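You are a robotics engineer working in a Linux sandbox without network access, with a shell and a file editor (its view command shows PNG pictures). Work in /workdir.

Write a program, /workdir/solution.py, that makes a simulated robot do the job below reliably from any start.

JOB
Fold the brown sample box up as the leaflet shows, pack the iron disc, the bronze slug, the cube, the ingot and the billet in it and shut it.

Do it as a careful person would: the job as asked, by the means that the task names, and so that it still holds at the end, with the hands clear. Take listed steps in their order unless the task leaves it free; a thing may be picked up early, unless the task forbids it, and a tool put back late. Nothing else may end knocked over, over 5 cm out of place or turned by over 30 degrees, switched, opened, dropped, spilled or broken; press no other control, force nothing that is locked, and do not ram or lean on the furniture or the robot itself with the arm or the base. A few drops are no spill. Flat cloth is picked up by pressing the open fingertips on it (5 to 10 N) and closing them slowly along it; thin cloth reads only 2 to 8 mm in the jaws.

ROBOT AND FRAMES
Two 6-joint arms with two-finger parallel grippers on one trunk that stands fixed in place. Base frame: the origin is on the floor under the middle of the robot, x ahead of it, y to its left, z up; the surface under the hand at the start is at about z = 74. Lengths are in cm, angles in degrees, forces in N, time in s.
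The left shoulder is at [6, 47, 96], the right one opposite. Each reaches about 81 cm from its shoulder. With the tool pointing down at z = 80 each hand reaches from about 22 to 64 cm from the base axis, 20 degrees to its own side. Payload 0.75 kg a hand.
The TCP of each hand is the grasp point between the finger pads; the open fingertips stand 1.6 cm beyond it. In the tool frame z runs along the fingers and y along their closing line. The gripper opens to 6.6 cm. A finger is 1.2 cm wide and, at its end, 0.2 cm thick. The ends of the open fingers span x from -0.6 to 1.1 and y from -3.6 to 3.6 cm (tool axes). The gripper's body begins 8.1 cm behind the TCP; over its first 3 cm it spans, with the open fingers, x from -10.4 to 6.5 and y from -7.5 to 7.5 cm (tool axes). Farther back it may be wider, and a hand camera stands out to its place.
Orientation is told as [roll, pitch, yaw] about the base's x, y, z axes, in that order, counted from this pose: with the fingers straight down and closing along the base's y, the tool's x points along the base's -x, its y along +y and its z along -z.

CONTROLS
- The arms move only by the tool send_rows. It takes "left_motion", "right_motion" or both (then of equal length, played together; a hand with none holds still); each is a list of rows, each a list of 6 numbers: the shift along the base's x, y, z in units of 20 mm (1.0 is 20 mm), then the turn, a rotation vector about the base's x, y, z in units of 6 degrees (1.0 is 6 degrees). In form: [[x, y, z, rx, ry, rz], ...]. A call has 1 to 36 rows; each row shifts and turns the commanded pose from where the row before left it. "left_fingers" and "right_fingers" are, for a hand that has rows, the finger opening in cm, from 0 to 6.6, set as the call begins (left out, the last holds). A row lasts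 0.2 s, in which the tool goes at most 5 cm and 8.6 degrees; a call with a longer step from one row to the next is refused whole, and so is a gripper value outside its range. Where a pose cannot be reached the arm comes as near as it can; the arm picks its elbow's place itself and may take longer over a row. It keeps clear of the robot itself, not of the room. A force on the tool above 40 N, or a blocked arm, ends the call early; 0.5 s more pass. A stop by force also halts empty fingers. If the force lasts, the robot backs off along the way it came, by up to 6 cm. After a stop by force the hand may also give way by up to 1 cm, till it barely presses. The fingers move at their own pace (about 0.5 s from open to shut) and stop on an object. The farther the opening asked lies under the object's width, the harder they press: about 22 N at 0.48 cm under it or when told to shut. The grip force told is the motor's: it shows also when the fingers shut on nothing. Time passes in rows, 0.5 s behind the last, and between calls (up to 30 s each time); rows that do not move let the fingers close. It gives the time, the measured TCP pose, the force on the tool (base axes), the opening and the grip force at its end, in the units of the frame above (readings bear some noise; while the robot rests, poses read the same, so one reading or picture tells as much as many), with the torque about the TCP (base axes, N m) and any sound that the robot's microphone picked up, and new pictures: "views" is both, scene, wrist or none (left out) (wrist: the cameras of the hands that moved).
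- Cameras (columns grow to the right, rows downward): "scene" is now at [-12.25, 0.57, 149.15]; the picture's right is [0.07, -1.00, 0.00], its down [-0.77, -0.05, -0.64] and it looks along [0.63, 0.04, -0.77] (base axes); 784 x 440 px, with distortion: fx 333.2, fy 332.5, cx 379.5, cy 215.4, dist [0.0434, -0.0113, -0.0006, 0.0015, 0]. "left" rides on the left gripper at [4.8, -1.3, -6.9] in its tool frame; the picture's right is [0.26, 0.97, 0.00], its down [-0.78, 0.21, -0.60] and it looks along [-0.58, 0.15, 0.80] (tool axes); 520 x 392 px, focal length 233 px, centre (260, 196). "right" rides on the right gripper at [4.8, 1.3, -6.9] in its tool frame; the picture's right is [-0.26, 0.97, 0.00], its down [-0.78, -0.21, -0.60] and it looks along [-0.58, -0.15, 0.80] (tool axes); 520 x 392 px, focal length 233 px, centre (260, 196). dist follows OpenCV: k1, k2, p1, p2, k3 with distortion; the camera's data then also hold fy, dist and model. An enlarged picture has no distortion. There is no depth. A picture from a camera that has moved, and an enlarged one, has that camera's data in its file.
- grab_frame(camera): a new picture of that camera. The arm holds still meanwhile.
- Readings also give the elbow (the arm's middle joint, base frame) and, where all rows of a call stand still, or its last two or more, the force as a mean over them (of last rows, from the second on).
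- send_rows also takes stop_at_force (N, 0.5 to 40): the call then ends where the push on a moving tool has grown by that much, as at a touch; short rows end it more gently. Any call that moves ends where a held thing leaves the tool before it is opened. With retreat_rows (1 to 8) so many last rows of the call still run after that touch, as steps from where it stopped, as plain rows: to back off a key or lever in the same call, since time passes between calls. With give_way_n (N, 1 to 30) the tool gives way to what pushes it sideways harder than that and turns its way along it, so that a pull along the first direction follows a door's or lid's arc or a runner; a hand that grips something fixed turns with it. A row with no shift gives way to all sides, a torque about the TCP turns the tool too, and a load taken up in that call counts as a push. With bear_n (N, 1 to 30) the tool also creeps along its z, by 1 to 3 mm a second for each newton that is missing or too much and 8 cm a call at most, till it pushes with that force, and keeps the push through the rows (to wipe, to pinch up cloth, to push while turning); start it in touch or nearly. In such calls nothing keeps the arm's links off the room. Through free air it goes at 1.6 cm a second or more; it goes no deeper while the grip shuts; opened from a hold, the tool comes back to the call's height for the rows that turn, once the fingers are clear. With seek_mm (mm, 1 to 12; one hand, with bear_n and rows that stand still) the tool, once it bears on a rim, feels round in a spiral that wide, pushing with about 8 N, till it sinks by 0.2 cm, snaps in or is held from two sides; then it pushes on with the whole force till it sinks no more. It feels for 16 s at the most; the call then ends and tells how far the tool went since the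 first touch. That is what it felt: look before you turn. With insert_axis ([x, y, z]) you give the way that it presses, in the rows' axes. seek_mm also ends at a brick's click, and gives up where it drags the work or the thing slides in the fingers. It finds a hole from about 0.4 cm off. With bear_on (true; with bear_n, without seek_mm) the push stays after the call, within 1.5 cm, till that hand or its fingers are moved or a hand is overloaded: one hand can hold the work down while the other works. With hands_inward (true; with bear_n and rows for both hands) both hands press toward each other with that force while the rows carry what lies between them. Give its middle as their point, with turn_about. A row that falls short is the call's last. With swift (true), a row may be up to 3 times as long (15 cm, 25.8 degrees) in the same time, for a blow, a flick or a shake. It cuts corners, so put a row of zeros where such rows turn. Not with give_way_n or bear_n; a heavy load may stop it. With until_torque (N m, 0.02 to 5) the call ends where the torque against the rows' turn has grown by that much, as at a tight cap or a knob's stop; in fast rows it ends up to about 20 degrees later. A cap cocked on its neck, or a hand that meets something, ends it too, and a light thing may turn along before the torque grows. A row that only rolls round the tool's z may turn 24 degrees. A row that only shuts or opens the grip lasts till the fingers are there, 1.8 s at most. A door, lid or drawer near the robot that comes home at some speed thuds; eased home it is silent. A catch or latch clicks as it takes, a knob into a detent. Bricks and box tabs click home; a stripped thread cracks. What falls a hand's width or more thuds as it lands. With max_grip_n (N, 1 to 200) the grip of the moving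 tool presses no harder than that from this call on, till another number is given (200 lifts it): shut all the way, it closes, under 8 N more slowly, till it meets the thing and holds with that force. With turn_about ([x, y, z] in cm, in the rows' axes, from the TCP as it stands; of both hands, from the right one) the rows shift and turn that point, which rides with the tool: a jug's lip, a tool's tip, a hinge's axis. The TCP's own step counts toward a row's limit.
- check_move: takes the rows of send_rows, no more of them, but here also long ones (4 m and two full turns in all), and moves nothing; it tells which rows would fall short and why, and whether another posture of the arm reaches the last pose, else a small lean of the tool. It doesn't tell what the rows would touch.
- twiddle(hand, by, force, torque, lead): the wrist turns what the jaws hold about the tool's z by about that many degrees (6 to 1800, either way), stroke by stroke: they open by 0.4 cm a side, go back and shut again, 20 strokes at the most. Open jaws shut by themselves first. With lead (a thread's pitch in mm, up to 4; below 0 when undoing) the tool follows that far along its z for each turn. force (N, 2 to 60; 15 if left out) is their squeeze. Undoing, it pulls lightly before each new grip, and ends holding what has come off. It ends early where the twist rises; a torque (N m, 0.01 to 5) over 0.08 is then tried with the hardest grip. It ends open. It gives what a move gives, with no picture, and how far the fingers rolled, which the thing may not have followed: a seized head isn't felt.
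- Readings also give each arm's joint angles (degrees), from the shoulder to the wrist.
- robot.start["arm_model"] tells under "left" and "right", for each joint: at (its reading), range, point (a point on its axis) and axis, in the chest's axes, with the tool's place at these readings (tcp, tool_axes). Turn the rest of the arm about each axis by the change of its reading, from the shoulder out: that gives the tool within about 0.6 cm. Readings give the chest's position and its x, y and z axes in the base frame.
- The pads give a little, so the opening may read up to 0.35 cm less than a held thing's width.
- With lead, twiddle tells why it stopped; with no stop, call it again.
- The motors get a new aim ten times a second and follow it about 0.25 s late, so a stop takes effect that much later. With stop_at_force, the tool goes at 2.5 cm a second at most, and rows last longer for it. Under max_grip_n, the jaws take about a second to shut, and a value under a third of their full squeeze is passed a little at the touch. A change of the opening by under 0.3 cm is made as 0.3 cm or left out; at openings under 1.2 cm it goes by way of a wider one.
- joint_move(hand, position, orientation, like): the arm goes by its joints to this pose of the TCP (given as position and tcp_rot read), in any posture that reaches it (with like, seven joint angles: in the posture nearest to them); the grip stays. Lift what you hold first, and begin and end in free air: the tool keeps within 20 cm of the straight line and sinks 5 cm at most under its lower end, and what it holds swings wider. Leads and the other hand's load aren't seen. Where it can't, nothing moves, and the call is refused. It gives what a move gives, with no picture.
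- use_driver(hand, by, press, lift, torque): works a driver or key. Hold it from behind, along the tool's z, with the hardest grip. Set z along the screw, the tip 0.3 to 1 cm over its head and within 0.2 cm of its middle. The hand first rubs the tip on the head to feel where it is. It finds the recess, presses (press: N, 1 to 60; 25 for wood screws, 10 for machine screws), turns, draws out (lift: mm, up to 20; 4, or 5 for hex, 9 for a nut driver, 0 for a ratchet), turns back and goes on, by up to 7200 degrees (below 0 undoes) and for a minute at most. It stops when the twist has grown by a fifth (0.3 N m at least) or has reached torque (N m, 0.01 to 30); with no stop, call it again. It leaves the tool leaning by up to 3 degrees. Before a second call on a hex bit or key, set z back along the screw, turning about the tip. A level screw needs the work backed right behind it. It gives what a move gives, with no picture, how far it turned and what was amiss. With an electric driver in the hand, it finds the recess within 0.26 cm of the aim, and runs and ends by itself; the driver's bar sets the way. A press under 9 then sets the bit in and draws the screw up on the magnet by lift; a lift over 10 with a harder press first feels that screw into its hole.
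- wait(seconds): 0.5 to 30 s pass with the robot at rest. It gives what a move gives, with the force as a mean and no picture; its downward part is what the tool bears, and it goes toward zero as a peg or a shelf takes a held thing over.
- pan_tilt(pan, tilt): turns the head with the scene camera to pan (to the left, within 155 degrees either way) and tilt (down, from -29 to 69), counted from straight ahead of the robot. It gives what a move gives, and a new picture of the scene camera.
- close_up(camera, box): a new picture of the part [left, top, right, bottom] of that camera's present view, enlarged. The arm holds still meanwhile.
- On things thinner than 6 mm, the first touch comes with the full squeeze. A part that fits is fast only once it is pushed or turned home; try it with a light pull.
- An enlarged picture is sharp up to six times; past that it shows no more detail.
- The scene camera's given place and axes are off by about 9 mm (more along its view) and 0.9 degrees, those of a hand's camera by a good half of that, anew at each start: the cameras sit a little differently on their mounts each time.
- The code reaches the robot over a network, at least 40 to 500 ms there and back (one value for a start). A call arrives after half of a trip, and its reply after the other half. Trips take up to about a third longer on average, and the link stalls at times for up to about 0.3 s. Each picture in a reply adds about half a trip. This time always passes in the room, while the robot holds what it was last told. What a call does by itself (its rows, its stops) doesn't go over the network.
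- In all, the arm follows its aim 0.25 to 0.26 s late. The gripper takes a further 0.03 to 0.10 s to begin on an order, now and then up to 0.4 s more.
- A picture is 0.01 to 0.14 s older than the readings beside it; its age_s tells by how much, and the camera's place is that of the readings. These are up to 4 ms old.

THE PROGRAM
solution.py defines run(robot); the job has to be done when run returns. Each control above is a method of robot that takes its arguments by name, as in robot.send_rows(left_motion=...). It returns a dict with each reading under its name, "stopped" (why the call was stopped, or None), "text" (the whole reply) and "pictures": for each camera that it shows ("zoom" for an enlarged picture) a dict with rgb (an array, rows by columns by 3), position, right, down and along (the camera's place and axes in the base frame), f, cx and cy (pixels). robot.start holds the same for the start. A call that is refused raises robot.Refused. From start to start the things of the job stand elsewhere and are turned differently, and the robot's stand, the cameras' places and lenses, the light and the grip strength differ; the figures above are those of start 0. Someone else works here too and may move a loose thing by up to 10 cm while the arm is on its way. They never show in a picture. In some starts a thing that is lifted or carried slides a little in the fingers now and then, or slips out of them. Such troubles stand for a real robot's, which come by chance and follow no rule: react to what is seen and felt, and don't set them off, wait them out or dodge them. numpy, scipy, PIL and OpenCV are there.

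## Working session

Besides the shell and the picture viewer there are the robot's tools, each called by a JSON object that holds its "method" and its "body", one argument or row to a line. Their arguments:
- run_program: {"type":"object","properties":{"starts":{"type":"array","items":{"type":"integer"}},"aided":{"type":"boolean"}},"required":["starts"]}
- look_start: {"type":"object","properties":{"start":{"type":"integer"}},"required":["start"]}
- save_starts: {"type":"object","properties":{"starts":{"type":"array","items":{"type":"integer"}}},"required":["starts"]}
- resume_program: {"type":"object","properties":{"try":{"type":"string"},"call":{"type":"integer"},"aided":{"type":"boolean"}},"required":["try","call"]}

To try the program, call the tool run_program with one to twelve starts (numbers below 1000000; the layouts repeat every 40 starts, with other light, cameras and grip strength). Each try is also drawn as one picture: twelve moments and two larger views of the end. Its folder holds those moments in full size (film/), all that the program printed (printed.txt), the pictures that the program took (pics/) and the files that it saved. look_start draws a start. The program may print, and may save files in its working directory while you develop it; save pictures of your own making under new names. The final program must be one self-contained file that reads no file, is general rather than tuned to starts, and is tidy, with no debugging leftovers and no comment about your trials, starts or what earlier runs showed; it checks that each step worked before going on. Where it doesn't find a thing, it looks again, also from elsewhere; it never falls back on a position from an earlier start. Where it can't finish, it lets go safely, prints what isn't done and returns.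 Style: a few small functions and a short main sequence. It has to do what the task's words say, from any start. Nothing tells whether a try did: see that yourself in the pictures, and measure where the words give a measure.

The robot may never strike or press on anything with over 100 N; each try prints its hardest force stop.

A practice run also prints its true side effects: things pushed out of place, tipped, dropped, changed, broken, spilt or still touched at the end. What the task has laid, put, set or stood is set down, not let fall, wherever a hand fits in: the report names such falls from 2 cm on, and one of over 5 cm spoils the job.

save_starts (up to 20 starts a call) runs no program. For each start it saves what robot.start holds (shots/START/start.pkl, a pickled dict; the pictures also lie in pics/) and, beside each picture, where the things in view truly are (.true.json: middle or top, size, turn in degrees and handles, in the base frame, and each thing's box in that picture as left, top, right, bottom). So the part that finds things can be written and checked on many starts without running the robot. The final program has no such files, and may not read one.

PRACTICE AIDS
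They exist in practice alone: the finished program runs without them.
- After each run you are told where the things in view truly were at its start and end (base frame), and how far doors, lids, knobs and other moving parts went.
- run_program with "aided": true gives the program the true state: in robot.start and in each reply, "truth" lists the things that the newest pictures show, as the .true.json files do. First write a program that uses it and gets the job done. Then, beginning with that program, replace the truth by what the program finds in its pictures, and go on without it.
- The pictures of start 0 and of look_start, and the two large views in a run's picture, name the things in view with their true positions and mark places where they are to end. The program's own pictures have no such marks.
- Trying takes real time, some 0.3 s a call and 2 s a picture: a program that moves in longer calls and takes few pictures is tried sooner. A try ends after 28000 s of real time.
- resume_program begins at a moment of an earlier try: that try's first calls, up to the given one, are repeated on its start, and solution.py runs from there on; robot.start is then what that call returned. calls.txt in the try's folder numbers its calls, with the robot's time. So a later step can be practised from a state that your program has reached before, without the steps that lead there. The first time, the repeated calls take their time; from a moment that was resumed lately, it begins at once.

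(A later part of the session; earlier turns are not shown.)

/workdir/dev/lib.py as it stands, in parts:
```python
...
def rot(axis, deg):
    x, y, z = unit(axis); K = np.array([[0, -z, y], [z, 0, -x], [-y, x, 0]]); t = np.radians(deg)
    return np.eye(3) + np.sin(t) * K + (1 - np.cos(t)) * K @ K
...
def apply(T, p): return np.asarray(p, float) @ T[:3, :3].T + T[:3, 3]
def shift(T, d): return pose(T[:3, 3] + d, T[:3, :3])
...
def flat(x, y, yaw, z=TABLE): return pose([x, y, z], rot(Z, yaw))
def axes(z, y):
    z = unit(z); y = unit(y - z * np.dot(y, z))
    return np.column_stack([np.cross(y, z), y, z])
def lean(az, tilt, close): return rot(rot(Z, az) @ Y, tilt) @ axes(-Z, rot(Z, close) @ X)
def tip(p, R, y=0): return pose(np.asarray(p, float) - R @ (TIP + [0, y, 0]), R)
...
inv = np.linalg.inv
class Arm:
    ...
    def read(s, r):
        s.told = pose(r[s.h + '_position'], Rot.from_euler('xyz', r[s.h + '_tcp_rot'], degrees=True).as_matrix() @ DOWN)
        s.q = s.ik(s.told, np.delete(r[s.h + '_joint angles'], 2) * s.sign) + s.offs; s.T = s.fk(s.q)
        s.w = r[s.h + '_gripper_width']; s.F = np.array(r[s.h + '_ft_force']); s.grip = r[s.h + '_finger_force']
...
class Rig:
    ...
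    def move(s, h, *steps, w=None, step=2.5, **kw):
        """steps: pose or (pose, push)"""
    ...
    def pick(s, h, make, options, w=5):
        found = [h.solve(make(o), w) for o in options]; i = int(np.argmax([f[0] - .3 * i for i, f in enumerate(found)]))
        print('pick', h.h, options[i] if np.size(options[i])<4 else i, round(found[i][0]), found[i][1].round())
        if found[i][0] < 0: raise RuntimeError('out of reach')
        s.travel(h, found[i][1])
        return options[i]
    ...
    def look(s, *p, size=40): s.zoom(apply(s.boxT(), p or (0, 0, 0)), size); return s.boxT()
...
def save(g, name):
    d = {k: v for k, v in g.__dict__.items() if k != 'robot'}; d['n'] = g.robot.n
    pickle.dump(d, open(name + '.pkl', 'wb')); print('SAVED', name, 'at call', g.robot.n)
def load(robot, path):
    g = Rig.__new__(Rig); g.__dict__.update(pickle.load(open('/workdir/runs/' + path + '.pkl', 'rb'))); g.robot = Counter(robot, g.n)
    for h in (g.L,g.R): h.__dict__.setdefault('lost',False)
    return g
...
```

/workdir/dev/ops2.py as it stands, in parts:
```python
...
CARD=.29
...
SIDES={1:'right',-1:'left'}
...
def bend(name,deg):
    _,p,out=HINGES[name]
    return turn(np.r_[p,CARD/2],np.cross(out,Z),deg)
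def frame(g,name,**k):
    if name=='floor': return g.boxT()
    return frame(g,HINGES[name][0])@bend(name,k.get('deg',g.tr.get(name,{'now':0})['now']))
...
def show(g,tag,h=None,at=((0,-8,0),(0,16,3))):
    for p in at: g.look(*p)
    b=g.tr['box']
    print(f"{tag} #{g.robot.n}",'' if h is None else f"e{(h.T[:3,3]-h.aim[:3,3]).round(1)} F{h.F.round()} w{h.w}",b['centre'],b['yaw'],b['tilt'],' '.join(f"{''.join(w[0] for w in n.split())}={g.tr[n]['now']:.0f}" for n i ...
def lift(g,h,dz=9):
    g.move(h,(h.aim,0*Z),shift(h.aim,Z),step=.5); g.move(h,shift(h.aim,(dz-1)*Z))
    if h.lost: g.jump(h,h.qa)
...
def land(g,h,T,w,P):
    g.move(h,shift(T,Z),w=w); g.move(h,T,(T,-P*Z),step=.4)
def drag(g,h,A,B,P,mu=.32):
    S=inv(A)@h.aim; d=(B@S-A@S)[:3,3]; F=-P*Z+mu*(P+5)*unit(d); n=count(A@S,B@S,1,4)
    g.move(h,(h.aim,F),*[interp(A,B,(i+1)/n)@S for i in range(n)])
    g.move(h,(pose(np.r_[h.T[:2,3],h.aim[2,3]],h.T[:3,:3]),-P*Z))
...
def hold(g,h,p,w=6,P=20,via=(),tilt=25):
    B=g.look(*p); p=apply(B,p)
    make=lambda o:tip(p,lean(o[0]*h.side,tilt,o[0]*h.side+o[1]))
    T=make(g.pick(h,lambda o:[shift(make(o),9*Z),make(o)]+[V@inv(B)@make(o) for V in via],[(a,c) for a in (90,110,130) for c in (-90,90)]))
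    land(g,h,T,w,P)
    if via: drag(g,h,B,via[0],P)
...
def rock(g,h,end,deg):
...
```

```bash
cd /workdir; cat dev/lib.py
```

```text
import pickle
import numpy as np
from scipy.spatial.transform import Rotation as Rot
np.set_printoptions(precision=2,suppress=True,linewidth=170)
X, Y, Z = np.eye(3)
DOWN = np.diag([-1.0, 1.0, -1.0])
TABLE = 74.0
TIP = np.array([0.35, 0, 1.7])
AXES = (Z, Y, Y, Z, Y, Z)
LINKS = np.array([[0, 0, 0], [5.95, 0, 30], [0, 0, 30], [0, 0, 0], [0, 0, 0], [0, 0, 19.97]])
LIMITS = np.array([[-175, -104, 2, -175, -105, -175], [175, 70, 178, 175, 126, 175]])
STIFF = np.array([2.5, 6, 6, 1.2, 2.5, 0.3])
HULL = np.array([[-.5, -5, -8, 3.5], [-.5, 0, -8, 3.5], [-.5, 5, -8, 3.5], [4.3, 0, -8, 2.5], [-8, 0, -11, 3.5], [0, 0, -13, 4], [0, 0, -19, 4]])

def unit(v): return np.asarray(v, float) / np.linalg.norm(v)
def rot(axis, deg):
    x, y, z = unit(axis); K = np.array([[0, -z, y], [z, 0, -x], [-y, x, 0]]); t = np.radians(deg)
    return np.eye(3) + np.sin(t) * K + (1 - np.cos(t)) * K @ K
def rotvec(R): return Rot.from_matrix(R).as_rotvec(degrees=True)
def pose(p, R=np.eye(3)):
    T = np.eye(4); T[:3, :3] = R; T[:3, 3] = p
    return T
def apply(T, p): return np.asarray(p, float) @ T[:3, :3].T + T[:3, 3]
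def shift(T, d): return pose(T[:3, 3] + d, T[:3, :3])
def turn(point, axis, deg):
    R = rot(axis, deg)
    return pose(point - R @ point, R)
def between(A, B): return np.r_[B[:3, 3] - A[:3, 3], rotvec(B[:3, :3] @ A[:3, :3].T)]
def interp(A, B, t):
    d = between(A, B) * t
    return pose(A[:3, 3] + d[:3], Rot.from_rotvec(d[3:], degrees=True).as_matrix() @ A[:3, :3])
def count(A, B, step, deg):
    d = between(A, B)
    return int(max(np.linalg.norm(d[:3]) / step, np.linalg.norm(d[3:]) / deg)) + 1
def flat(x, y, yaw, z=TABLE): return pose([x, y, z], rot(Z, yaw))
def axes(z, y):
    z = unit(z); y = unit(y - z * np.dot(y, z))
    return np.column_stack([np.cross(y, z), y, z])
def lean(az, tilt, close): return rot(rot(Z, az) @ Y, tilt) @ axes(-Z, rot(Z, close) @ X)
def tip(p, R, y=0): return pose(np.asarray(p, float) - R @ (TIP + [0, y, 0]), R)
def wrap(a): return (a + 180) % 360 - 180
inv = np.linalg.inv

class Arm:
    def __init__(s, name, r):
        s.h = name; s.side = 1 if name == 'left' else -1
        s.sign = np.array([-s.side, 1, 1, -s.side, 1, -s.side]); s.shoulder = np.array([6, 47 * s.side, 96.0])
        s.offs = np.zeros(6); s.slack = np.zeros(6); s.lost = False; s.push = np.zeros(3)
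        s.read(r); s.settle()
    def chain(s, q):
        R = np.eye(3); P = [s.shoulder]; A = []
        for a, d, l in zip(AXES, q, LINKS):
            A.append(R @ a); R = R @ rot(a, d); P.append(P[-1] + R @ l)
        return pose(P[-1], R), np.array(P[:-1]), np.array(A)
    def fk(s, q): return s.chain(q)[0]
    def ik(s, T, near):
        w = T[:3, 3] - LINKS[5, 2] * T[:3, 2] - s.shoulder; a = np.linalg.norm(LINKS[1]); b = LINKS[2, 2]
        d = min(np.linalg.norm(w), a + b - 1e-3); slope = np.arctan2(np.hypot(*w[:2]), w[2])
        up = slope - np.arccos((a * a + d * d - b * b) / (2 * a * d)); fore = slope + np.arccos((b * b + d * d - a * a) / (2 * b * d))
        up -= np.arctan2(LINKS[1, 0], LINKS[1, 2]); q = np.degrees([np.arctan2(w[1], w[0]), up, fore - up])
        M = (rot(Z, q[0]) @ rot(Y, q[1] + q[2])).T @ T[:3, :3]
        e = np.degrees([np.arctan2(M[1, 2], M[0, 2]), np.arccos(np.clip(M[2, 2], -1, 1)), np.arctan2(M[2, 1], -M[2, 0])])
        Q = [np.r_[q, near[3:] + wrap(e - near[3:])] for e in (e, e * [1, -1, 1] + [180, 0, 180])]
        return min(Q, key=lambda q: np.abs(q - near).sum())
    def read(s, r):
        s.told = pose(r[s.h + '_position'], Rot.from_euler('xyz', r[s.h + '_tcp_rot'], degrees=True).as_matrix() @ DOWN)
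        s.q = s.ik(s.told, np.delete(r[s.h + '_joint angles'], 2) * s.sign) + s.offs; s.T = s.fk(s.q)
        s.w = r[s.h + '_gripper_width']; s.F = np.array(r[s.h + '_ft_force']); s.grip = r[s.h + '_finger_force']
    def settle(s): s.cmd = s.told; s.qa = s.q; s.aim = s.T
    def order(s, q):
        T, P, A = s.chain(q); d = np.linalg.norm((P[4] - P[0])[:2]); J = np.cross(A, T[:3, 3] - P)
        sag = np.array([0, .2 + .0235 * d, .37, -.02 * J[3, 2], -.1, 0]); band = np.array([.18, .55 + .0135 * d, .5, .22, .33, .2])
        give = J @ s.push / 100 / STIFF
        load = np.clip(give / .15, -1, 1)
        s.slack = np.clip(s.slack + (q - s.qa) / .15, -1, 1) * (1 - abs(load)) + load; s.qa = q; s.aim = T
        return q - s.offs - sag + band * s.slack + give
    def rows(s, T):
        C = s.fk(s.order(s.ik(T, s.qa))); n = count(s.cmd, C, 4.8, 8.4)
        row = between(s.cmd, C) / [2, 2, 2, 6, 6, 6] / n; s.cmd = C
        return [row.tolist()] * n
    def hull(s, q, w=5):
        T, P, _ = s.chain(q)
        H = np.vstack([HULL] + [[[0, k * (w / 2 + 1.2), -3.5, 2.2], [.3, k * (w / 2 + .4), 0, 1]] for k in (1, -1)])
        return np.vstack([np.c_[apply(T, H[:, :3]), H[:, 3]]] + [np.r_[P[4] + (P[2] - P[4]) * t, 4] for t in (.2, .4, .6)])
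    def room(s, q, w=5):
        H = s.hull(q, w); O = s.other.hull(s.other.q, s.other.w)
        arm = (np.linalg.norm(H[:, None, :3] - O[:, :3], axis=2) - H[:, None, 3] - O[:, 3]).min()
        deck = (np.hypot(np.maximum(H[:, 0] - 19.5, 0), np.maximum(H[:, 2] - 83.3, 0)) - H[:, 3]).min() - 2
        return min(arm, deck, (H[:7, 2] - H[:7, 3]).min() - TABLE)
    def solve(s, path, w=5):
        best = (-1e9, None)
        for near in ([0, 0, 0, 0, 60, 0], [0, 0, 0, 0, -60, 0]):
            q = np.array(near, float); Q = []
            for T in path: q = s.ik(T, q); Q.append(q)
            Q = np.array(Q)
            m = min(20, (Q - LIMITS[0]).min(), (LIMITS[1] - Q).min(), np.abs(Q[:, 4]).min() - 10, Q[:, 2].min() - 30, 6 * min(s.room(q, w) for q in Q))
            if m > best[0]: best = (m, Q[0])
        return best

class Rig:
    def __init__(s, robot):
        s.robot = robot; s.r = robot.start; s.L = Arm('left', s.r); s.R = Arm('right', s.r); s.L.other = s.R; s.R.other = s.L
        s.tr = {}; s.note(s.r); s.cam = {k: v for k, v in s.r['pictures']['scene'].items() if k != 'rgb'}
    def note(s, r):
        for t in r.get('truth', []): s.tr[t['name'].replace('brown sample box', '').strip() or 'box'] = t
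    def took(s, r, *moved):
        s.r = r; s.note(r); s.L.read(r); s.R.read(r)
        for l in r['text'].split('\n'):
            if 'sound' in l or 'click' in l or 'heard' in l or 'short' in l: print(l[:200])
        if r['stopped']:
            for h in moved: h.settle(); h.lost = True
            raise RuntimeError('STOP ' + r['stopped'][:200])
    def move(s, h, *steps, w=None, step=2.5, **kw):
        """steps: pose or (pose, push)"""
        rows = []
        for st in steps:
            T, F = st if isinstance(st, tuple) else (st, h.push)
            A, F0 = h.aim, h.push; n = max(count(A, T, step, min(6, 6 * step)), int(np.linalg.norm(F - F0) / 6) + 1)
            for t in np.arange(1, n + 1) / n: h.push = F0 + (F - F0) * t; rows += h.rows(interp(A, T, t))
        if w is not None: kw[h.h + '_fingers'] = float(w)
        for i in range(0, len(rows), 36): s.took(s.robot.send_rows(**{h.h + '_motion': rows[i:i + 36]}, **kw), h)
    def press(s, h, F, **kw): s.move(h, (h.aim, F), **kw)
    def jump(s, h, q):
        h.lost = False; h.push = 0 * Z; c = h.order(q); h.cmd = h.fk(c)
        s.took(s.robot.joint_move(hand=h.h, position=h.cmd[:3, 3].tolist(), like=np.insert(c * h.sign, 2, 0).tolist(),
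               orientation=Rot.from_matrix(h.cmd[:3, :3] @ DOWN).as_euler('xyz', degrees=True).tolist()), h)
    def travel(s, h, q):
        aside = lambda q, d: h.ik(shift(h.fk(q), [0, d * h.side, d / 3]), q)
        for d in (0, 8, 16, 24):
            way = [aside(h.qa, d), aside(q, d), q] if d else [q]
            room = min(h.room(a + (b - a) * t, h.w) for a, b in zip([h.qa] + way, way) for t in np.linspace(.1, 1, 10))
            if room > min(2, h.room(q, h.w) - .3, h.room(h.qa, h.w) - .3): break
        else: raise RuntimeError('no way')
        for q in way: s.jump(h, q)
    def pick(s, h, make, options, w=5):
        found = [h.solve(make(o), w) for o in options]; i = int(np.argmax([f[0] - .3 * i for i, f in enumerate(found)]))
        print('pick', h.h, options[i] if np.size(options[i])<4 else i, round(found[i][0]), found[i][1].round())
        if found[i][0] < 0: raise RuntimeError('out of reach')
        s.travel(h, found[i][1])
        return options[i]
    # ---- dev only
    def boxT(s):
        b = s.tr['box']; return flat(*b['centre'][:2], b['yaw'])
    def zoom(s, p, size=30):
        c = s.cam; d = np.array(p) - c['position']; z = d @ c['along']; u = c['cx'] + c['f'] * (d @ c['right']) / z; v = c['cy'] + c['f'] * (d @ c['down']) / z; k = c['f'] * size / z / 2
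        r = s.robot.close_up(camera='scene', box=[int(u - k), int(v - k * .56), int(u + k), int(v + k * .56)]); s.note(r); return r
    def look(s, *p, size=40): s.zoom(apply(s.boxT(), p or (0, 0, 0)), size); return s.boxT()
    def ang(s, *names): return ' '.join(f"{''.join(w[0] for w in n.split())}={s.tr[n]['now']}" for n in names if n in s.tr)
    def log(s, tag, h, *names, at=(0,0,0)):
        s.look(*at); b=s.tr['box']
        print(f"{tag} #{s.robot.n} e", (h.T[:3, 3] - h.aim[:3, 3]).round(1), 'F', h.F.round(), 'w', h.w, 'box', b['centre'], b['yaw'], s.ang(*names))
class Counter:
    def __init__(s, robot, n=0): s.__dict__.update(robot=robot, n=n, start=robot.start, Refused=robot.Refused)
    def __getattr__(s, k):
        f = getattr(s.robot, k)
        def call(**a):
            r = f(**a); s.n += 1; return r
        return call
def save(g, name):
    d = {k: v for k, v in g.__dict__.items() if k != 'robot'}; d['n'] = g.robot.n
    pickle.dump(d, open(name + '.pkl', 'wb')); print('SAVED', name, 'at call', g.robot.n)
def load(robot, path):
    g = Rig.__new__(Rig); g.__dict__.update(pickle.load(open('/workdir/runs/' + path + '.pkl', 'rb'))); g.robot = Counter(robot, g.n)
    for h in (g.L,g.R): h.__dict__.setdefault('lost',False)
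    return g
def rig0(robot):
    g = Rig(Counter(robot)); g.R.offs = np.array([-1.57, -0.21, 0.09, 3.92, 0.42, -1.82]); g.L.offs = np.array([0.3, 0.44, -0.54, -1.2, 0.57, 1.51]) * g.L.sign
    for h in (g.L, g.R): h.read(g.r); h.settle()
    return g
```

```bash
cd /workdir; cat dev/ops2.py
```

```text
from lib import *
CARD=.29
HINGES={'front wall':('floor',(0,-8.16),-Y),'wall top':('front wall',(0,-12.66),-Y),'inner wall':('wall top',(0,-13.34),-Y),
        'back wall':('floor',(0,8.16),Y),'lid':('back wall',(0,12.66),Y),'lid flap':('lid',(0,27.9),Y)}
SIDES={1:'right',-1:'left'}
for s,n in SIDES.items():
    HINGES.update({n+' side':('floor',(9.15*s,0),s*X),n+' front ear':(n+' side',(0,-7.82),-Y),n+' back ear':(n+' side',(0,7.82),Y),n+' lid wing':('lid',(8.8*s,0),s*X)})
def bend(name,deg):
    _,p,out=HINGES[name]
    return turn(np.r_[p,CARD/2],np.cross(out,Z),deg)
def frame(g,name,**k):
    if name=='floor': return g.boxT()
    return frame(g,HINGES[name][0])@bend(name,k.get('deg',g.tr.get(name,{'now':0})['now']))
def allang(g): return g.ang(*HINGES)
def show(g,tag,h=None,at=((0,-8,0),(0,16,3))):
    for p in at: g.look(*p)
    b=g.tr['box']
    print(f"{tag} #{g.robot.n}",'' if h is None else f"e{(h.T[:3,3]-h.aim[:3,3]).round(1)} F{h.F.round()} w{h.w}",b['centre'],b['yaw'],b['tilt'],' '.join(f"{''.join(w[0] for w in n.split())}={g.tr[n]['now']:.0f}" for n in HINGES if n in g.tr and abs(g.tr[n]['now'])>1.5))
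def lift(g,h,dz=9):
    g.move(h,(h.aim,0*Z),shift(h.aim,Z),step=.5); g.move(h,shift(h.aim,(dz-1)*Z))
    if h.lost: g.jump(h,h.qa)
def park(g,h): g.travel(h,h.solve([pose([26,h.side*42,104],axes(-Z,Y))])[1])
def land(g,h,T,w,P):
    g.move(h,shift(T,Z),w=w); g.move(h,T,(T,-P*Z),step=.4)
def drag(g,h,A,B,P,mu=.32):
    S=inv(A)@h.aim; d=(B@S-A@S)[:3,3]; F=-P*Z+mu*(P+5)*unit(d); n=count(A@S,B@S,1,4)
    g.move(h,(h.aim,F),*[interp(A,B,(i+1)/n)@S for i in range(n)])
    g.move(h,(pose(np.r_[h.T[:2,3],h.aim[2,3]],h.T[:3,:3]),-P*Z))
def slide(g,h,A,B,spots,P,mu,w):
    S=spots[g.pick(h,lambda i:[shift(A@spots[i],8*Z)]+[interp(A,B,t)@spots[i] for t in np.linspace(0,1,8)],range(len(spots)))]
    land(g,h,A@S,w,P); drag(g,h,A,B,P,mu); lift(g,h)
def hold(g,h,p,w=6,P=20,via=(),tilt=25):
    B=g.look(*p); p=apply(B,p)
    make=lambda o:tip(p,lean(o[0]*h.side,tilt,o[0]*h.side+o[1]))
    T=make(g.pick(h,lambda o:[shift(make(o),9*Z),make(o)]+[V@inv(B)@make(o) for V in via],[(a,c) for a in (90,110,130) for c in (-90,90)]))
    land(g,h,T,w,P)
    if via: drag(g,h,B,via[0],P)
def ear_pinch(g,h,s,top=45):
    B=g.look(); name=SIDES[s]+' side'; w=3.97
    def P(k,x,z,roll): return B@tip((s*x,9.7,z),rot(-s*Y,roll)@axes(-Z,k*s*X),k*w/2)
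    k=g.pick(h,lambda k:[P(k,14.1,8,-8),P(k,14.1,0,-8),P(k,12.5,0,0),shift(B@bend(name,top)@inv(B)@P(k,13.4,0,0),-s*B[:3,0])],[s,-s])
    at=lambda:apply(inv(B)@h.T,TIP+[0,k*h.w/2,0])*[s,1,1]
    g.move(h,P(k,14.1,2.5,-8),w=5); g.move(h,P(k,14.1,1.5,-8),w=w); g.move(h,P(k,14.1,-.2,-8),P(k,12.4,-.2,-8),step=.35)
    x,_,z=at(); g.move(h,(P(k,x-.3,-.1,1),-8*Z),step=.3); print('seat',h.w,round(at()[2]-z,2))
    g.move(h,*[h.aim]*3,(P(k,x,-.1,.5),-5*Z),w=0); print('grip',h.w,h.grip)
    D=pose(B[:3,0]*s*(at()[0]-13.38))@B; T=pose(np.r_[h.T[:2,3],h.aim[2,3]],h.aim[:3,:3]); arc=lambda a:D@bend(name,a)@inv(D)@T
    g.move(h,*[arc(a) for a in np.linspace(3,top,14)]); show(g,'top',h,[(0,0,0)])
    g.move(h,*[(arc(a),0*Z) for a in np.linspace(top-4,top-22,5)])
    g.move(h,h.aim,w=4.6); g.move(h,shift(h.aim,-3*h.aim[:3,2]),step=.7); lift(g,h,5)
def place(g,x,y): slide(g,g.R,g.look(),flat(x,y,180),[tip([x,10.4,.29],axes(-Z,k*Y)) for k in (1,-1) for x in (7,-7)],12,.32,6.2)
def fold_ear(g,h,s,end,top=150):
    name=SIDES[s]+(' front ear' if end<0 else ' back ear'); g.look(0,8*end,0); S=frame(g,HINGES[name][0])
    def P(o,a,r=4.2,u=2.6):
        p=apply(S@bend(name,a),(s*(9.15+u),end*(7.82+r),-.5))
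        return tip(p,lean(o[0]*h.side,o[1],o[2]))
    angs=np.r_[-12:top+1:9]
    o=g.pick(h,lambda o:[shift(P(o,-12),6*Z)]+[P(o,a) for a in angs],[(120,t,c) for t in (10,18,26) for c in (90,-90)],w=0)
    g.move(h,P(o,-12),w=0,step=1.5)
    for part in np.array_split(angs,4): g.move(h,*[P(o,a) for a in part]); show(g,f'ear{part[-1]}',h,[(0,8*end,0)])
    g.move(h,P(o,top-25),shift(P(o,top-25),7*Z),step=1.5)
def sweep(g,h,s):
    B=g.look(); tilt=5 if s>0 else 0
    def P(k,u,z): return B@tip((s*(9.15+u),-4.5,z),rot(X,14)@rot(s*Y,tilt)@axes(-Z,k*s*X),k*3.3)
    way=[(5.3,.4),(4.0,.45),(3.4,1.7),(2.3,2.8),(.1,3.5),(-1.8,3.1),(-3.2,1.8),(-3.5,1.5)]
    k=g.pick(h,lambda k:[P(k,5.3,9)]+[P(k,*w) for w in way],[1,-1]); g.move(h,P(k,5.3,1.5),w=6.6)
    g.move(h,*[P(k,*w) for w in way],step=.5); show(g,'swept',h,[(0,0,0)])
    g.move(h,P(k,-2,4),P(k,0,7),P(k,0,9),step=1)
def trim(g,h,T,**kw):
    """go to T and make up for what the readings show is missing; returns the offset used"""
    g.move(h,T,**kw); e=np.zeros(3)
    for i in range(2):
        d=(T-h.T)[:3,3]
        if np.linalg.norm(d)<.07: break
        e+=d; g.move(h,shift(T,e))
    return e
def rock(g,h,end,deg):
    name='front wall' if end<0 else 'back wall'; hold(g,h.other,(0,10.8*end,CARD),w=0,P=16,tilt=35); B=g.look()
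    def P(o,z): return B@tip((9.15,-3*end,z),rot(X,o[1]*end)@axes(-Z,o[0]*X))
    arc=lambda o,a:B@bend(name,-a)@inv(B)@P(o,1.8)
    o=g.pick(h,lambda o:[P(o,9)]+[arc(o,a) for a in np.linspace(0,deg,5)],[(k,l) for l in (25,32) for k in (1,-1)])
    g.move(h,P(o,5.5),w=5.6); g.move(h,P(o,1.8),step=1); g.move(h,*[h.aim]*4,w=0); show(g,'clamp',h)
    g.move(h,*[arc(o,a) for a in np.linspace(0,deg,12)]); g.robot.wait(seconds=4); show(g,'rocked',h)
    g.move(h,*[arc(o,a) for a in np.linspace(deg,20,5)]); lift(g,h.other)
    g.move(h,*[arc(o,a) for a in np.linspace(20,0,5)]); g.move(h,*[h.aim]*2,w=5.6); lift(g,h,8)
def roll_over(g,h):
    B=g.look()
    def P(k,u,z,t): return B@tip((0,-8.16-u,z),rot(X,t)@axes(-Z,-k*Y))
    way=[(10.6,1.4,30),(9,1.5,30),(7.9,3.6,30),(6,5.8,30),(3.2,7.2,25),(.3,7.2,15),(-1.4,6.6,5)]
    k=g.pick(h,lambda k:[P(k,10.6,8,30)]+[P(k,*w) for w in way]+[P(k,-1,1.5,0)],[1,-1]); g.move(h,P(k,10.6,3,30),w=0)
    for w in way: g.move(h,P(k,*w),step=.7); show(g,str(w),h,[(0,-8,0)])
    for u,z,w in ((-1.4,6,3.2),(-1.4,4.6,3.2),(-1.4,3.2,3.2),(-1.4,1.6,3.2),(-.9,1.6,2),(-.4,1.6,0)):
        g.move(h,P(k,u,z,0),P(k,u,z,0),w=w,step=.5); show(g,str((u,z,w)),h,[(0,-8,0)])
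    g.move(h,h.aim,h.aim,w=3); lift(g,h)
def brace(g,h,s,y=5,tilt=28):
    B=g.look()
    def P(k,z): return B@tip((s*8.6,y,z),rot(X,tilt*h.side)@axes(-Z,k*X))
    k=g.pick(h,lambda k:[P(k,9),P(k,CARD)],[1,-1]); g.move(h,P(k,6),w=6.6); land(g,h,P(k,CARD),6.6,18)
    g.move(h,*[shift(h.aim,-s*1.2*B[:3,0])]*4,w=0,max_grip_n=7,step=.3)
def sweep(g,h,s,y=-4.5,low=1.7):
    B=g.look(); tilt=5 if s>0 else 0
    def P(k,u,z): return B@tip((s*(9.15+u),y,z),rot(X,14*h.side)@rot(s*Y,tilt)@axes(-Z,k*s*X),k*3.3)
    way=[(5.3,.4),(4.0,.45),(3.4,1.7),(2.3,2.8),(.1,3.5),(-1.8,3.1),(-2.7,2.3)]
    k=g.pick(h,lambda k:[P(k,5.3,9)]+[P(k,*w) for w in way],[1,-1]); g.move(h,P(k,5.3,1.5),w=6.6)
    g.move(h,*[P(k,*w) for w in way],step=.5); trim(g,h,P(k,-3.0,low)); g.robot.wait(seconds=4); show(g,'swept',h,[(0,0,0)])
    g.move(h,P(k,-2,3.5),P(k,1.5,4.5),P(k,1.5,9),step=1)
def fold_ear(g,h,s,end,top=150):
    name=SIDES[s]+(' front ear' if end<0 else ' back ear'); g.look(0,8*end,0); S=frame(g,HINGES[name][0])
    def P(o,a,r=4.0,u=2.2):
        p=apply(S@bend(name,a),(s*(9.15+u),end*(7.82+r),-.5))
        return tip(p,lean(o[0]*h.side,o[1],o[2]))
    angs=np.r_[-39:top+1:9]
    o=g.pick(h,lambda o:[shift(P(o,angs[0]),6*Z)]+[P(o,a) for a in angs],[(120,t,c) for t in (10,18,26) for c in (90,-90)],w=0)
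    g.move(h,P(o,angs[0]),w=0,step=1.5)
    g.move(h,*[P(o,a) for a in angs]); g.robot.wait(seconds=4); show(g,f'ear',h,[(0,8*end,0)])
    g.move(h,P(o,top-25),P(o,top-50),shift(P(o,top-70),7*Z),step=1.5)
def sweep(g,h,s,low=1.7,test=False):
    B=g.look(); tilt=5 if s>0 else 0; y=-4.5*h.side
    def P(k,u,z): return B@tip((s*(9.15+u),y,z),rot(X,14*h.side)@rot(s*Y,tilt)@axes(-Z,k*s*X),k*3.3)
    way=[(5.3,.4),(4.0,.45),(3.4,1.7),(2.3,2.8),(.1,3.5),(-1.8,3.1),(-2.7,2.3)]
    k=g.pick(h,lambda k:[P(k,5.3,9)]+[P(k,*w) for w in way],[1,-1]); g.move(h,P(k,5.3,1.5),w=6.6)
    g.move(h,*[P(k,*w) for w in way],step=.5); trim(g,h,P(k,-3.0,low)); g.robot.wait(seconds=4); show(g,'swept',h,[(0,0,0)])
    g.move(h,*[P(k,*w) for w in way[::-1][:3]],P(k,2,3.5),step=.5); 
    if test: return lambda u,z:P(k,u,z)
    lift(g,h,7)
def sweep(g,h,s):
    B=g.look(); tilt=5 if s>0 else 0; y=-4.5*h.side
    def P(k,u,z): return B@tip((s*(9.15+u),y,z),rot(X,14*h.side)@rot(s*Y,tilt)@axes(-Z,k*s*X),k*3.3)
    way=[(5.3,.4),(4.0,.45),(3.4,1.7),(2.3,2.8),(.1,3.5),(-1.8,3.1),(-2.7,2.3)]
    k=g.pick(h,lambda k:[P(k,5.3,9)]+[P(k,*w) for w in way],[1,-1]); g.move(h,P(k,5.3,1.5),w=6.6)
    g.move(h,*[P(k,*w) for w in way],(P(k,-3.1,1.7),B[:3,:3]@[-5*s,0,-5]),step=.5); g.robot.wait(seconds=5); show(g,'swept',h,[(0,0,0)])
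    g.move(h,*[(P(k,*w),0*Z) for w in way[::-1][:3]],P(k,2,3.5),step=.5); lift(g,h,7)
def fold_ear(g,h,s,end,top=128):
    name=SIDES[s]+(' front ear' if end<0 else ' back ear'); g.look(0,8*end,0); S=frame(g,HINGES[name][0])
    def P(o,a,r=4.2,u=2.4):
        p=apply(S@bend(name,a),(s*(9.15+u),end*(7.82+r),-.5))
        return tip(p,lean(o[0]*h.side,o[1],o[2]))
    angs=np.linspace(-30,top,19)
    o=g.pick(h,lambda o:[shift(P(o,angs[0]),6*Z)]+[P(o,a) for a in angs],[(120,t,c) for t in (26,18,10) for c in (90,-90)],w=0)
    g.move(h,P(o,angs[0]),w=0,step=1.5)
    g.move(h,*[P(o,a) for a in angs]); g.robot.wait(seconds=5); show(g,'ear',h,[(0,8*end,0)])
    g.move(h,*[P(o,a) for a in np.linspace(top,55,8)],shift(P(o,55),7*Z),step=1.5)
def roll_over(g,h):
    B=g.look()
    def P(k,u,z,t,w=0): return B@tip((0,-8.16-u,z),rot(X,t)@axes(-Z,-k*Y),-k*w/2)
    way=[(10.6,1.4,30),(9,1.5,30),(7.9,3.6,30),(6,5.8,30),(3.2,7.2,25),(2.2,7.3,20)]
    k=g.pick(h,lambda k:[P(k,10.6,8,30)]+[P(k,*w) for w in way]+[P(k,-2,1.2,0,4)],[1,-1]); g.move(h,P(k,10.6,3,30),w=0)
    g.move(h,*[P(k,*w) for w in way],step=.7); show(g,'up',h,[(0,-8,0)])
    for w in [(0,7.6,18),(-1.4,7.1,15),(-2.15,6.45,12),(-2.6,5.8,10),(-1.7,5.8,10),(-1.9,5.2,9),(-1.95,4.6,8),(-1.95,3.8,5),(-2,2.6,3),(-2.2,1.2,0)]:
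        g.move(h,P(k,*w,4),w=4,step=.5); show(g,str(w),h,[(0,-8,0)])
        if h.T[2,3]-h.aim[2,3]>1.2: break
    else:
        for w in (2.5,0): g.move(h,*[P(k,-.34,1.2,0)]*4,w=w); show(g,'shut',h,[(0,-8,0)])
    g.move(h,h.aim,h.aim,w=4); lift(g,h)
def fold_ear(g,h,s,end,top=132):
    name=SIDES[s]+(' front ear' if end<0 else ' back ear'); g.look(0,8*end,0); S=g.boxT()@bend(SIDES[s]+' side',84)
    def P(o,a,r=4.2):
        p=apply(S@bend(name,a),(s*(9.15+np.interp(a,[0,90],[1.9,2.4])),end*(7.82+r),-.5))
        return tip(p,lean(o[0]*h.side,30,o[1]))
    angs=np.linspace(-35,top,19)
    o=g.pick(h,lambda o:[shift(P(o,angs[0]),6*Z)]+[P(o,a) for a in angs],[(a,c) for a in (105,90,75) for c in (90,-90)],w=0)
    g.move(h,P(o,angs[0]),w=0,step=1.5)
    for part in np.array_split(angs,4): g.move(h,*[P(o,a) for a in part]); show(g,f'ear{part[-1]:.0f}',h,[(0,8*end,0)])
    g.robot.wait(seconds=4)
    g.move(h,*[P(o,a) for a in np.linspace(top,55,8)],shift(P(o,55),7*Z),step=1.5)
def roll_over(g,h):
    B=g.look()
    def P(k,u,z,t,w=0): return B@tip((0,-8.16-u,z),rot(X,t)@axes(-Z,-k*Y),-k*w/2)
    way=[(10.6,1.4,30),(9,1.5,30),(7.9,3.6,30),(6,5.8,30),(3.2,7.2,25),(2.2,7.3,20)]
    k=g.pick(h,lambda k:[P(k,10.6,8,30)]+[P(k,*w) for w in way]+[P(k,-2.8,1.2,0,5)],[1,-1]); g.move(h,P(k,10.6,3,30),w=0)
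    g.move(h,*[P(k,*w) for w in way],step=.7); show(g,'up',h,[(0,-8,0)])
    for w in [(0,7.8,18),(-1.6,7.3,15),(-2.6,6.3,12),(-3.0,4.8,8),(-2.9,3.4,5),(-2.8,2.2,3),(-2.8,1.2,0)]:
        g.move(h,(P(k,*w,5),-3*Z*(w[1]<7)),w=5,step=.5); show(g,str(w),h,[(0,-8,0)])
    for w in (3.5,2.2,0): g.move(h,*[P(k,-.34,1.2,0)]*4,w=w); show(g,'shut',h,[(0,-8,0)]); print(g.r['text'][:200] if 'click' in g.r['text'] else '')
    g.move(h,h.aim,h.aim,w=4); lift(g,h)
def roll_over(g,h):
    B=g.look()
    def P(k,u,z,t,w=0): return B@tip((0,-8.16-u,z),rot(X,t)@axes(-Z,-k*Y),-k*w/2)
    way=[(10.6,1.4,30),(9,1.5,30),(7.9,3.6,30),(6,5.8,30),(3.2,7.2,25),(2.2,7.3,20)]
    k=g.pick(h,lambda k:[P(k,10.6,8,30)]+[P(k,*w) for w in way]+[P(k,-2.8,1.2,0,5)],[1,-1]); g.move(h,P(k,10.6,3,30),w=0)
    g.move(h,*[P(k,*w) for w in way],step=.7)
    g.move(h,*[(P(k,*w,5),-3*Z*(w[1]<7)) for w in [(0,7.8,18),(-1.6,7.3,15),(-2.6,6.3,12),(-3.0,4.8,8),(-2.9,3.4,5),(-2.8,2.2,3),(-2.8,1.4,0)]],w=5,step=.5); show(g,'down',h,[(0,-8,0)])
    return lambda u,z,t:P(k,u,z,t)
```

```bash
cd /workdir; ls runs/072_start0 runs/072_start0/pics | tail -40; cat runs/072_start0/printed.txt; cat mont.py; ls start0/pics
```

```text
281_zoom.json
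281_zoom.png
283_zoom.json
283_zoom.png
285_zoom.json
285_zoom.png
288_zoom.json
288_zoom.png
289_zoom.json
289_zoom.png
290_zoom.json
290_zoom.png
295_zoom.json
295_zoom.png
297_zoom.json
297_zoom.png
299_zoom.json
299_zoom.png
301_zoom.json
301_zoom.png
304_zoom.json
304_zoom.png
305_zoom.json
305_zoom.png
309_zoom.json
309_zoom.png
313_zoom.json
313_zoom.png
318_zoom.json
318_zoom.png
319_zoom.json
319_zoom.png
323_zoom.json
323_zoom.png
324_zoom.json
324_zoom.png
332_zoom.json
332_zoom.png
333_zoom.json
333_zoom.png
pick left (110, 90) 13 [ -53.   48.   59.  -10.   49. -158.]
moved #229  [40.2, 4.5, 74.1] -179.0 0 fw=89 wt=89 iw=90 rs=90 rfe=90 rbe=-9 ls=89 lfe=90 lbe=-10
pick right (105, -90) 18 [  35.   46.   68. -153.  -45.   19.]
ear2 #234 e[ 0.  -0.  -0.1] F[ 7.  4. -3.] w0.0 [40.2, 4.6, 74.1] -179.0 0 fw=89 wt=89 iw=90 rs=90 rfe=90 rbe=-9 ls=89 lfe=90 lbe=13
ear48 #236 e[ 0.1 -0.1 -0.2] F[ 7.  4. -2.] w0.0 [40.2, 4.6, 74.1] -179.0 0 fw=89 wt=89 iw=90 rs=90 rfe=90 rbe=-9 ls=89 lfe=90 lbe=46
ear95 #238 e[ 0.1 -0.2 -0.2] F[-5. -5.  0.] w0.0 [40.2, 4.6, 74.1] -179.0 0 fw=89 wt=89 iw=90 rs=90 rfe=90 rbe=-9 ls=89 lfe=90 lbe=85
ear132 #240 e[-0.  -0.1 -0.1] F[-6. -6.  1.] w0.0 [40.2, 4.6, 74.1] -179.0 0 fw=89 wt=89 iw=90 rs=90 rfe=90 rbe=-9 ls=89 lfe=90 lbe=127
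free #244  [40.2, 4.6, 74.1] -179.0 0 fw=89 wt=89 iw=90 rs=90 rfe=90 rbe=-9 ls=89 lfe=90 lbe=74
pick right (75, 90) 10 [ 50.  24. 110.  44.  37.  17.]
ear2 #249 e[-0.1  0.  -0. ] F[-5. -2.  1.] w0.0 [40.2, 4.6, 74.1] -179.0 0 fw=89 wt=89 iw=90 rs=90 rfe=90 rbe=10 ls=89 lfe=90 lbe=74
ear48 #251 e[-0.2 -0.  -0.1] F[-4. -3.  2.] w0.0 [40.2, 4.6, 74.1] -179.0 0 fw=89 wt=89 iw=90 rs=90 rfe=90 rbe=45 ls=89 lfe=90 lbe=74
ear95 #253 e[-0.1 -0.1 -0.1] F[-4. -6.  2.] w0.0 [40.2, 4.6, 74.1] -179.0 0 fw=89 wt=89 iw=90 rs=90 rfe=90 rbe=85 ls=89 lfe=90 lbe=74
ear132 #255 e[-0.1 -0.1 -0.1] F[-3. -5.  2.] w0.0 [40.2, 4.6, 74.1] -179.0 0 fw=89 wt=89 iw=90 rs=90 rfe=90 rbe=130 ls=89 lfe=90 lbe=74
free #259  [40.1, 4.6, 74.1] -179.0 0 fw=89 wt=89 iw=90 rs=90 rfe=90 rbe=75 ls=89 lfe=90 lbe=74
SAVED ears at call 261
pick right (90, -90) 20 [ 40.  31.  95.  44.  39. -82.]
pick left (1, 25) 5 [ -50.   20.  110.  -29.   33. -119.]
clamp #272 e[-0.1 -0.  -0.3] F[1. 2. 8.] w0.19 [40.0, 4.8, 74.1] -178.0 0 fw=89 wt=89 iw=90 rs=90 rfe=90 rbe=75 ls=89 lfe=90 lbe=74
rocked #276 e[0.1 0.8 0.5] F[-10.  23.  10.] w0.23 [40.2, 2.7, 80.6] -177.0 38 fw=89 wt=86 iw=93 bw=18 l=19 rs=89 rfe=90 rbe=77 ls=89 lfe=90 lbe=77
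free #285  [40.1, 4.5, 74.1] 180.0 0 fw=89 wt=86 iw=93 bw=2 l=4 rs=89 rfe=90 rbe=75 ls=89 lfe=90 lbe=74
SAVED rocked at call 285
import sys
from PIL import Image
def mont(files,out,cols=2,scale=1):
    ims=[Image.open(f).convert('RGB') for f in files]
    ims=[i.resize((int(i.width*scale),int(i.height*scale)),Image.LANCZOS) for i in ims]
    w=max(i.width for i in ims);h=max(i.height for i in ims)
    W=Image.new('RGB',(w*cols,h*((len(ims)+cols-1)//cols)))
    for k,i in enumerate(ims): W.paste(i,((k%cols)*w,(k//cols)*h))
    W.save(out)
if __name__=='__main__':
    mont(sys.argv[4:],sys.argv[1],int(sys.argv[2]),float(sys.argv[3]))
000_left.json
000_left.png
000_right.json
000_right.png
000_scene.json
000_scene.png
```

```bash
cd /workdir; python mont.py pics/m.png 2 0.8 runs/072_start0/pics/{305,319,323,324}_zoom.png; python -c "
from PIL import Image; print(Image.open('pics/m.png').size)"; ls runs/072_start0
```

```text
(1254, 708)
calls.txt
ears.pkl
film
film.png
pics
printed.txt
rocked.pkl
solution.py
```

View /workdir/pics/m.png

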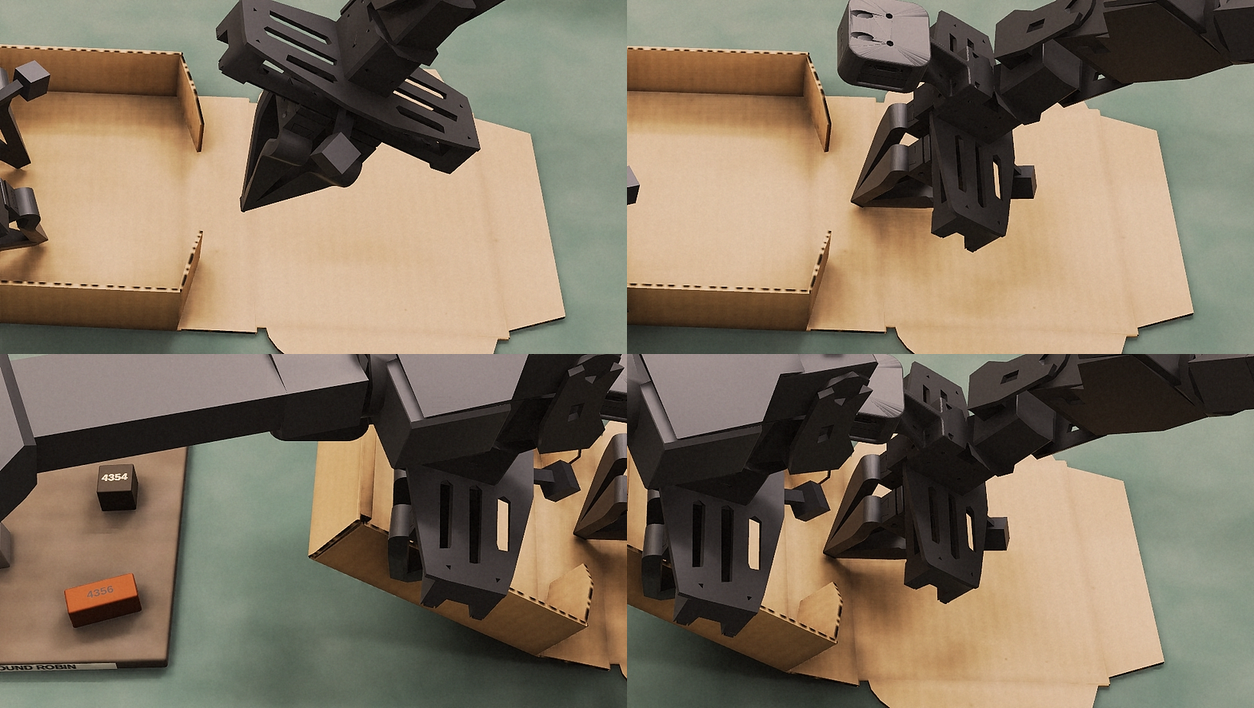

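```bash
cd /workdir; python - <<'E'
import sys; sys.path.insert(0,'dev')
import pickle
from lib import *
d=pickle.load(open('runs/072_start0/ears.pkl','rb'))
for k,v in d['tr'].items():
    if k in('box','lid','lid flap','right lid wing','inside','back wall','inner wall','iron disc'): print(k,v)
print(list(d['tr']))
E
ls runs/072_start0/film; head -5 runs/072_start0/calls.txt; tail -3 runs/072_start0/calls.txt
```

```text
box {'name': 'brown sample box', 'centre': [40.1, 4.7, 74.1], 'size': [18.3, 16.3, 0.3], 'yaw': -179.0, 'tilt': 0, 'foot_top_z': [74.0, 74.3]}
iron disc {'name': 'iron disc', 'centre': [49.9, 23.7, 75.9], 'size': [4.2, 4.2, 1.8], 'yaw': -97.0, 'tilt': 0, 'foot_top_z': [75.0, 76.8]}
inside {'name': 'brown sample box inside', 'top': [40.1, 4.5, 74.3], 'size': [15.6, 12.6], 'yaw': -179.0}
inner wall {'name': 'brown sample box inner wall', 'centre': [39.9, 12.2, 76.5], 'handles': [[39.9, 12.1, 75.0]], 'moves': 'turns', 'axis': [1.0, 0.02, 0.0], 'pivot': [39.9, 12.2, 78.7], 'now': 90.3, 'shut_open': [90.0, 0.0]}
back wall {'name': 'brown sample box back wall', 'centre': [40.3, -5.7, 74.1], 'moves': 'turns', 'axis': [-1.0, -0.02, 0.0], 'pivot': [40.2, -3.5, 74.2], 'now': -0.0, 'shut_open': [90.0, 0.0]}
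right lid wing {'name': 'brown sample box right lid wing', 'centre': [30.1, -16.1, 74.2], 'handles': [[28.9, -17.2, 74.2]], 'moves': 'turns', 'axis': [-0.02, 1.0, 0.0], 'pivot': [31.8, -15.8, 74.1], 'now': 0.1, 'shut_open': [90.0, 0.0]}
lid {'name': 'brown sample box lid', 'centre': [40.5, -15.8, 74.2], 'moves': 'turns', 'axis': [-1.0, -0.02, 0.0], 'pivot': [40.4, -8.1, 74.2], 'now': -0.0, 'shut_open': [90.0, 0.0]}
lid flap {'name': 'brown sample box lid flap', 'centre': [38.3, -37.9, 74.2], 'handles': [[38.3, -38.9, 74.2]], 'moves': 'turns', 'axis': [-1.0, -0.03, 0.0], 'pivot': [38.3, -36.0, 74.1], 'now': 0.0, 'shut_open': [90.0, 0.0]}
['box', 'iron disc', 'inside', 'bronze slug', 'cube', 'ingot', 'billet', 'round robin board', 'inner wall', 'right side', 'right front ear', 'wall top', 'front wall', 'right back ear', 'back wall', 'left side', 'right lid wing', 'lid', 'lid flap', 'left front ear', 'left lid wing', 'left back ear']
00_306s.png
01_322s.png
02_322s.png
03_342s.png
04_342s.png
05_364s.png
06_364s.png
07_384s.png
08_384s.png
09_406s.png
10_406s.png
11_419s.png
1 1.7 s joint_move
2 3.8 s joint_move
3 5.1 s send_rows
4 7.1 s send_rows
5 11.2 s send_rows
283 418.5 s send_rows
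284 418.7 s close_up
285 418.9 s close_up
```

```bash
cd /workdir; python - <<'E'
import ast,re
src=open('dev/ops2.py').read(); t=ast.parse(src); last={}
for n in t.body:
    if isinstance(n,ast.FunctionDef): last[n.name]=n
out=[]
for n in t.body:
    if isinstance(n,ast.FunctionDef) and last[n.name] is not n: continue
    out.append('\n'.join(src.split('\n')[n.lineno-1:n.end_lineno]))
open('dev/ops3.py','w').write('\n'.join(out)+'\n')
E
python - <<'E'
import re
s=open('/workdir/dev/ops3.py').read()
a=s.index('def hold('); b=s.index('def ear_pinch')
s=s[:a]+'''def hold(g,h,p,w=6,P=20,via=(),tilt=25,rolls=(-90,90)):
    B=g.look(*p); p=apply(B,p)
    make=lambda o:tip(p,lean(o[0]*h.side,tilt,o[0]*h.side+o[1]))
    T=make(g.pick(h,lambda o:[shift(make(o),9*Z),make(o)]+[V@inv(B)@make(o) for V in via],[(a,c) for a in (90,110,130) for c in rolls]))
    land(g,h,T,w,P)
    if via: drag(g,h,B,via[0],P)
'''+s[b:]
a=s.index('def rock('); b=s.index('def brace')
s=s[:a]+'''def rock(g,h,end,deg):
    name='front wall' if end<0 else 'back wall'; hold(g,h.other,(0,10.3*end,CARD),w=0,P=18,tilt=32,rolls=(0,180)); B=g.look()
    arc=lambda k,a,z=1.8:B@tip(apply(bend(name,-a),(9.15,-2*end,z)),rot(X,(25-.6*a)*end)@axes(-Z,k*X))
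    k=g.pick(h,lambda k:[arc(k,0,9)]+[arc(k,a) for a in np.linspace(0,deg,5)],(1,-1))
    g.move(h,arc(k,0,5.5),w=5.6); g.move(h,arc(k,0),step=1); g.move(h,*[h.aim]*4,w=0); show(g,'clamp',h)
    g.move(h,*[arc(k,a) for a in np.linspace(0,deg,12)]); g.robot.wait(seconds=4); show(g,'rocked',h)
    g.move(h,*[arc(k,a) for a in np.linspace(deg,20,5)]); lift(g,h.other)
    g.move(h,*[arc(k,a) for a in np.linspace(20,0,5)]); g.move(h,*[h.aim]*2,w=5.6); lift(g,h,8)
'''+s[b:]
s+='''def grip(g,h,w,n=3,**kw): g.move(h,*[h.aim]*n,w=w,**kw)
def raise_lid(g,h,rest=60):
    B=g.look(0,16,3); a0=g.tr['back wall']['now']+g.tr['lid']['now']*.7
    def P(k,a,s=28.5,pitch=0): return B@bend('back wall',a)@tip((0,s,CARD/2),rot(X,pitch)@axes(-Y,k*Z))
    k=g.pick(h,lambda k:[shift(P(k,a0,33,15),5*Z),P(k,a0,33,15),P(k,a0,28.5,15),P(k,45),P(k,90)],(1,-1))
    g.move(h,P(k,a0,33,15),w=5); g.move(h,P(k,a0,29,15),P(k,a0+10,28.5,5),P(k,a0+15),step=1); grip(g,h,0); show(g,'flap',h)
    g.move(h,*[P(k,a) for a in np.linspace(a0+15,92,14)]); g.robot.wait(seconds=4); show(g,'up',h)
    g.move(h,*[P(k,a) for a in np.linspace(90,rest-5,8)]); grip(g,h,4); g.move(h,P(k,rest-5,34)); show(g,'free',h)
def wing(g,h,s,top=110):
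    g.look(0,16,12); F=frame(g,'lid'); name=SIDES[s]+' lid wing'
    def P(k,a,y=23.2): return F@bend(name,a)@tip((s*10.7,y,CARD/2),rot(Z,-s*25)@axes(-Y,k*Z))
    k=g.pick(h,lambda k:[P(k,0,33)]+[P(k,a) for a in np.linspace(0,top,6)],(1,-1))
    g.move(h,P(k,0,29),w=4); g.move(h,P(k,0),step=1); grip(g,h,0); show(g,'wing',h,[(0,16,12)])
    g.move(h,*[P(k,a) for a in np.linspace(0,top,16)]); show(g,'top',h,[(0,16,12)])
    g.move(h,*[P(k,a) for a in np.linspace(top,55,8)]); grip(g,h,2); g.move(h,P(k,55,33)); show(g,'free',h,[(0,16,12)])
def hem(g,h,s):
    g.look(0,16,12); F=frame(g,'lid'); w=3
    def P(k,u,t,y=23,n=-.5): return F@tip((s*(8.8+u),y,n),rot(Y,s*t)@axes(-Y,k*Z),-k*w/2)
    way=[(1.5,25,23,-1.2),(0,25,23,-.9),(-1.2,15),(-2.2,5),(-2.9,0)]
    k=g.pick(h,lambda k:[P(k,3,25,33)]+[P(k,*p) for p in way],(1,-1))
    g.move(h,P(k,3,25,29,-1.2),w=w); g.move(h,P(k,3,25,23,-1.2))
    for p in way: g.move(h,P(k,*p),step=.5); show(g,str(p),h,[(0,16,12)])
    grip(g,h,0); g.robot.wait(seconds=4); show(g,'shut',h,[(0,16,12)])
    grip(g,h,6.6); g.move(h,P(k,-2.9,0,33,-.5)); show(g,'free',h,[(0,16,12)])
'''
open('/workdir/dev/ops3.py','w').write(s)
E
cat > solution.py <<'E'
import sys; sys.path.insert(0,'/workdir/dev')
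from ops3 import *
def run(robot):
    g=load(robot,'072_start0/ears'); R=g.R; L=g.L
    rock(g,L,1,48); show(g,'free'); save(g,'rocked')
    hold(g,L,(0,2,CARD),via=[flat(38,5,180)]); raise_lid(g,R); save(g,'raised')
    wing(g,R,1); save(g,'wing'); hem(g,R,1); save(g,'hem')
E
```

```text
(no output)
```

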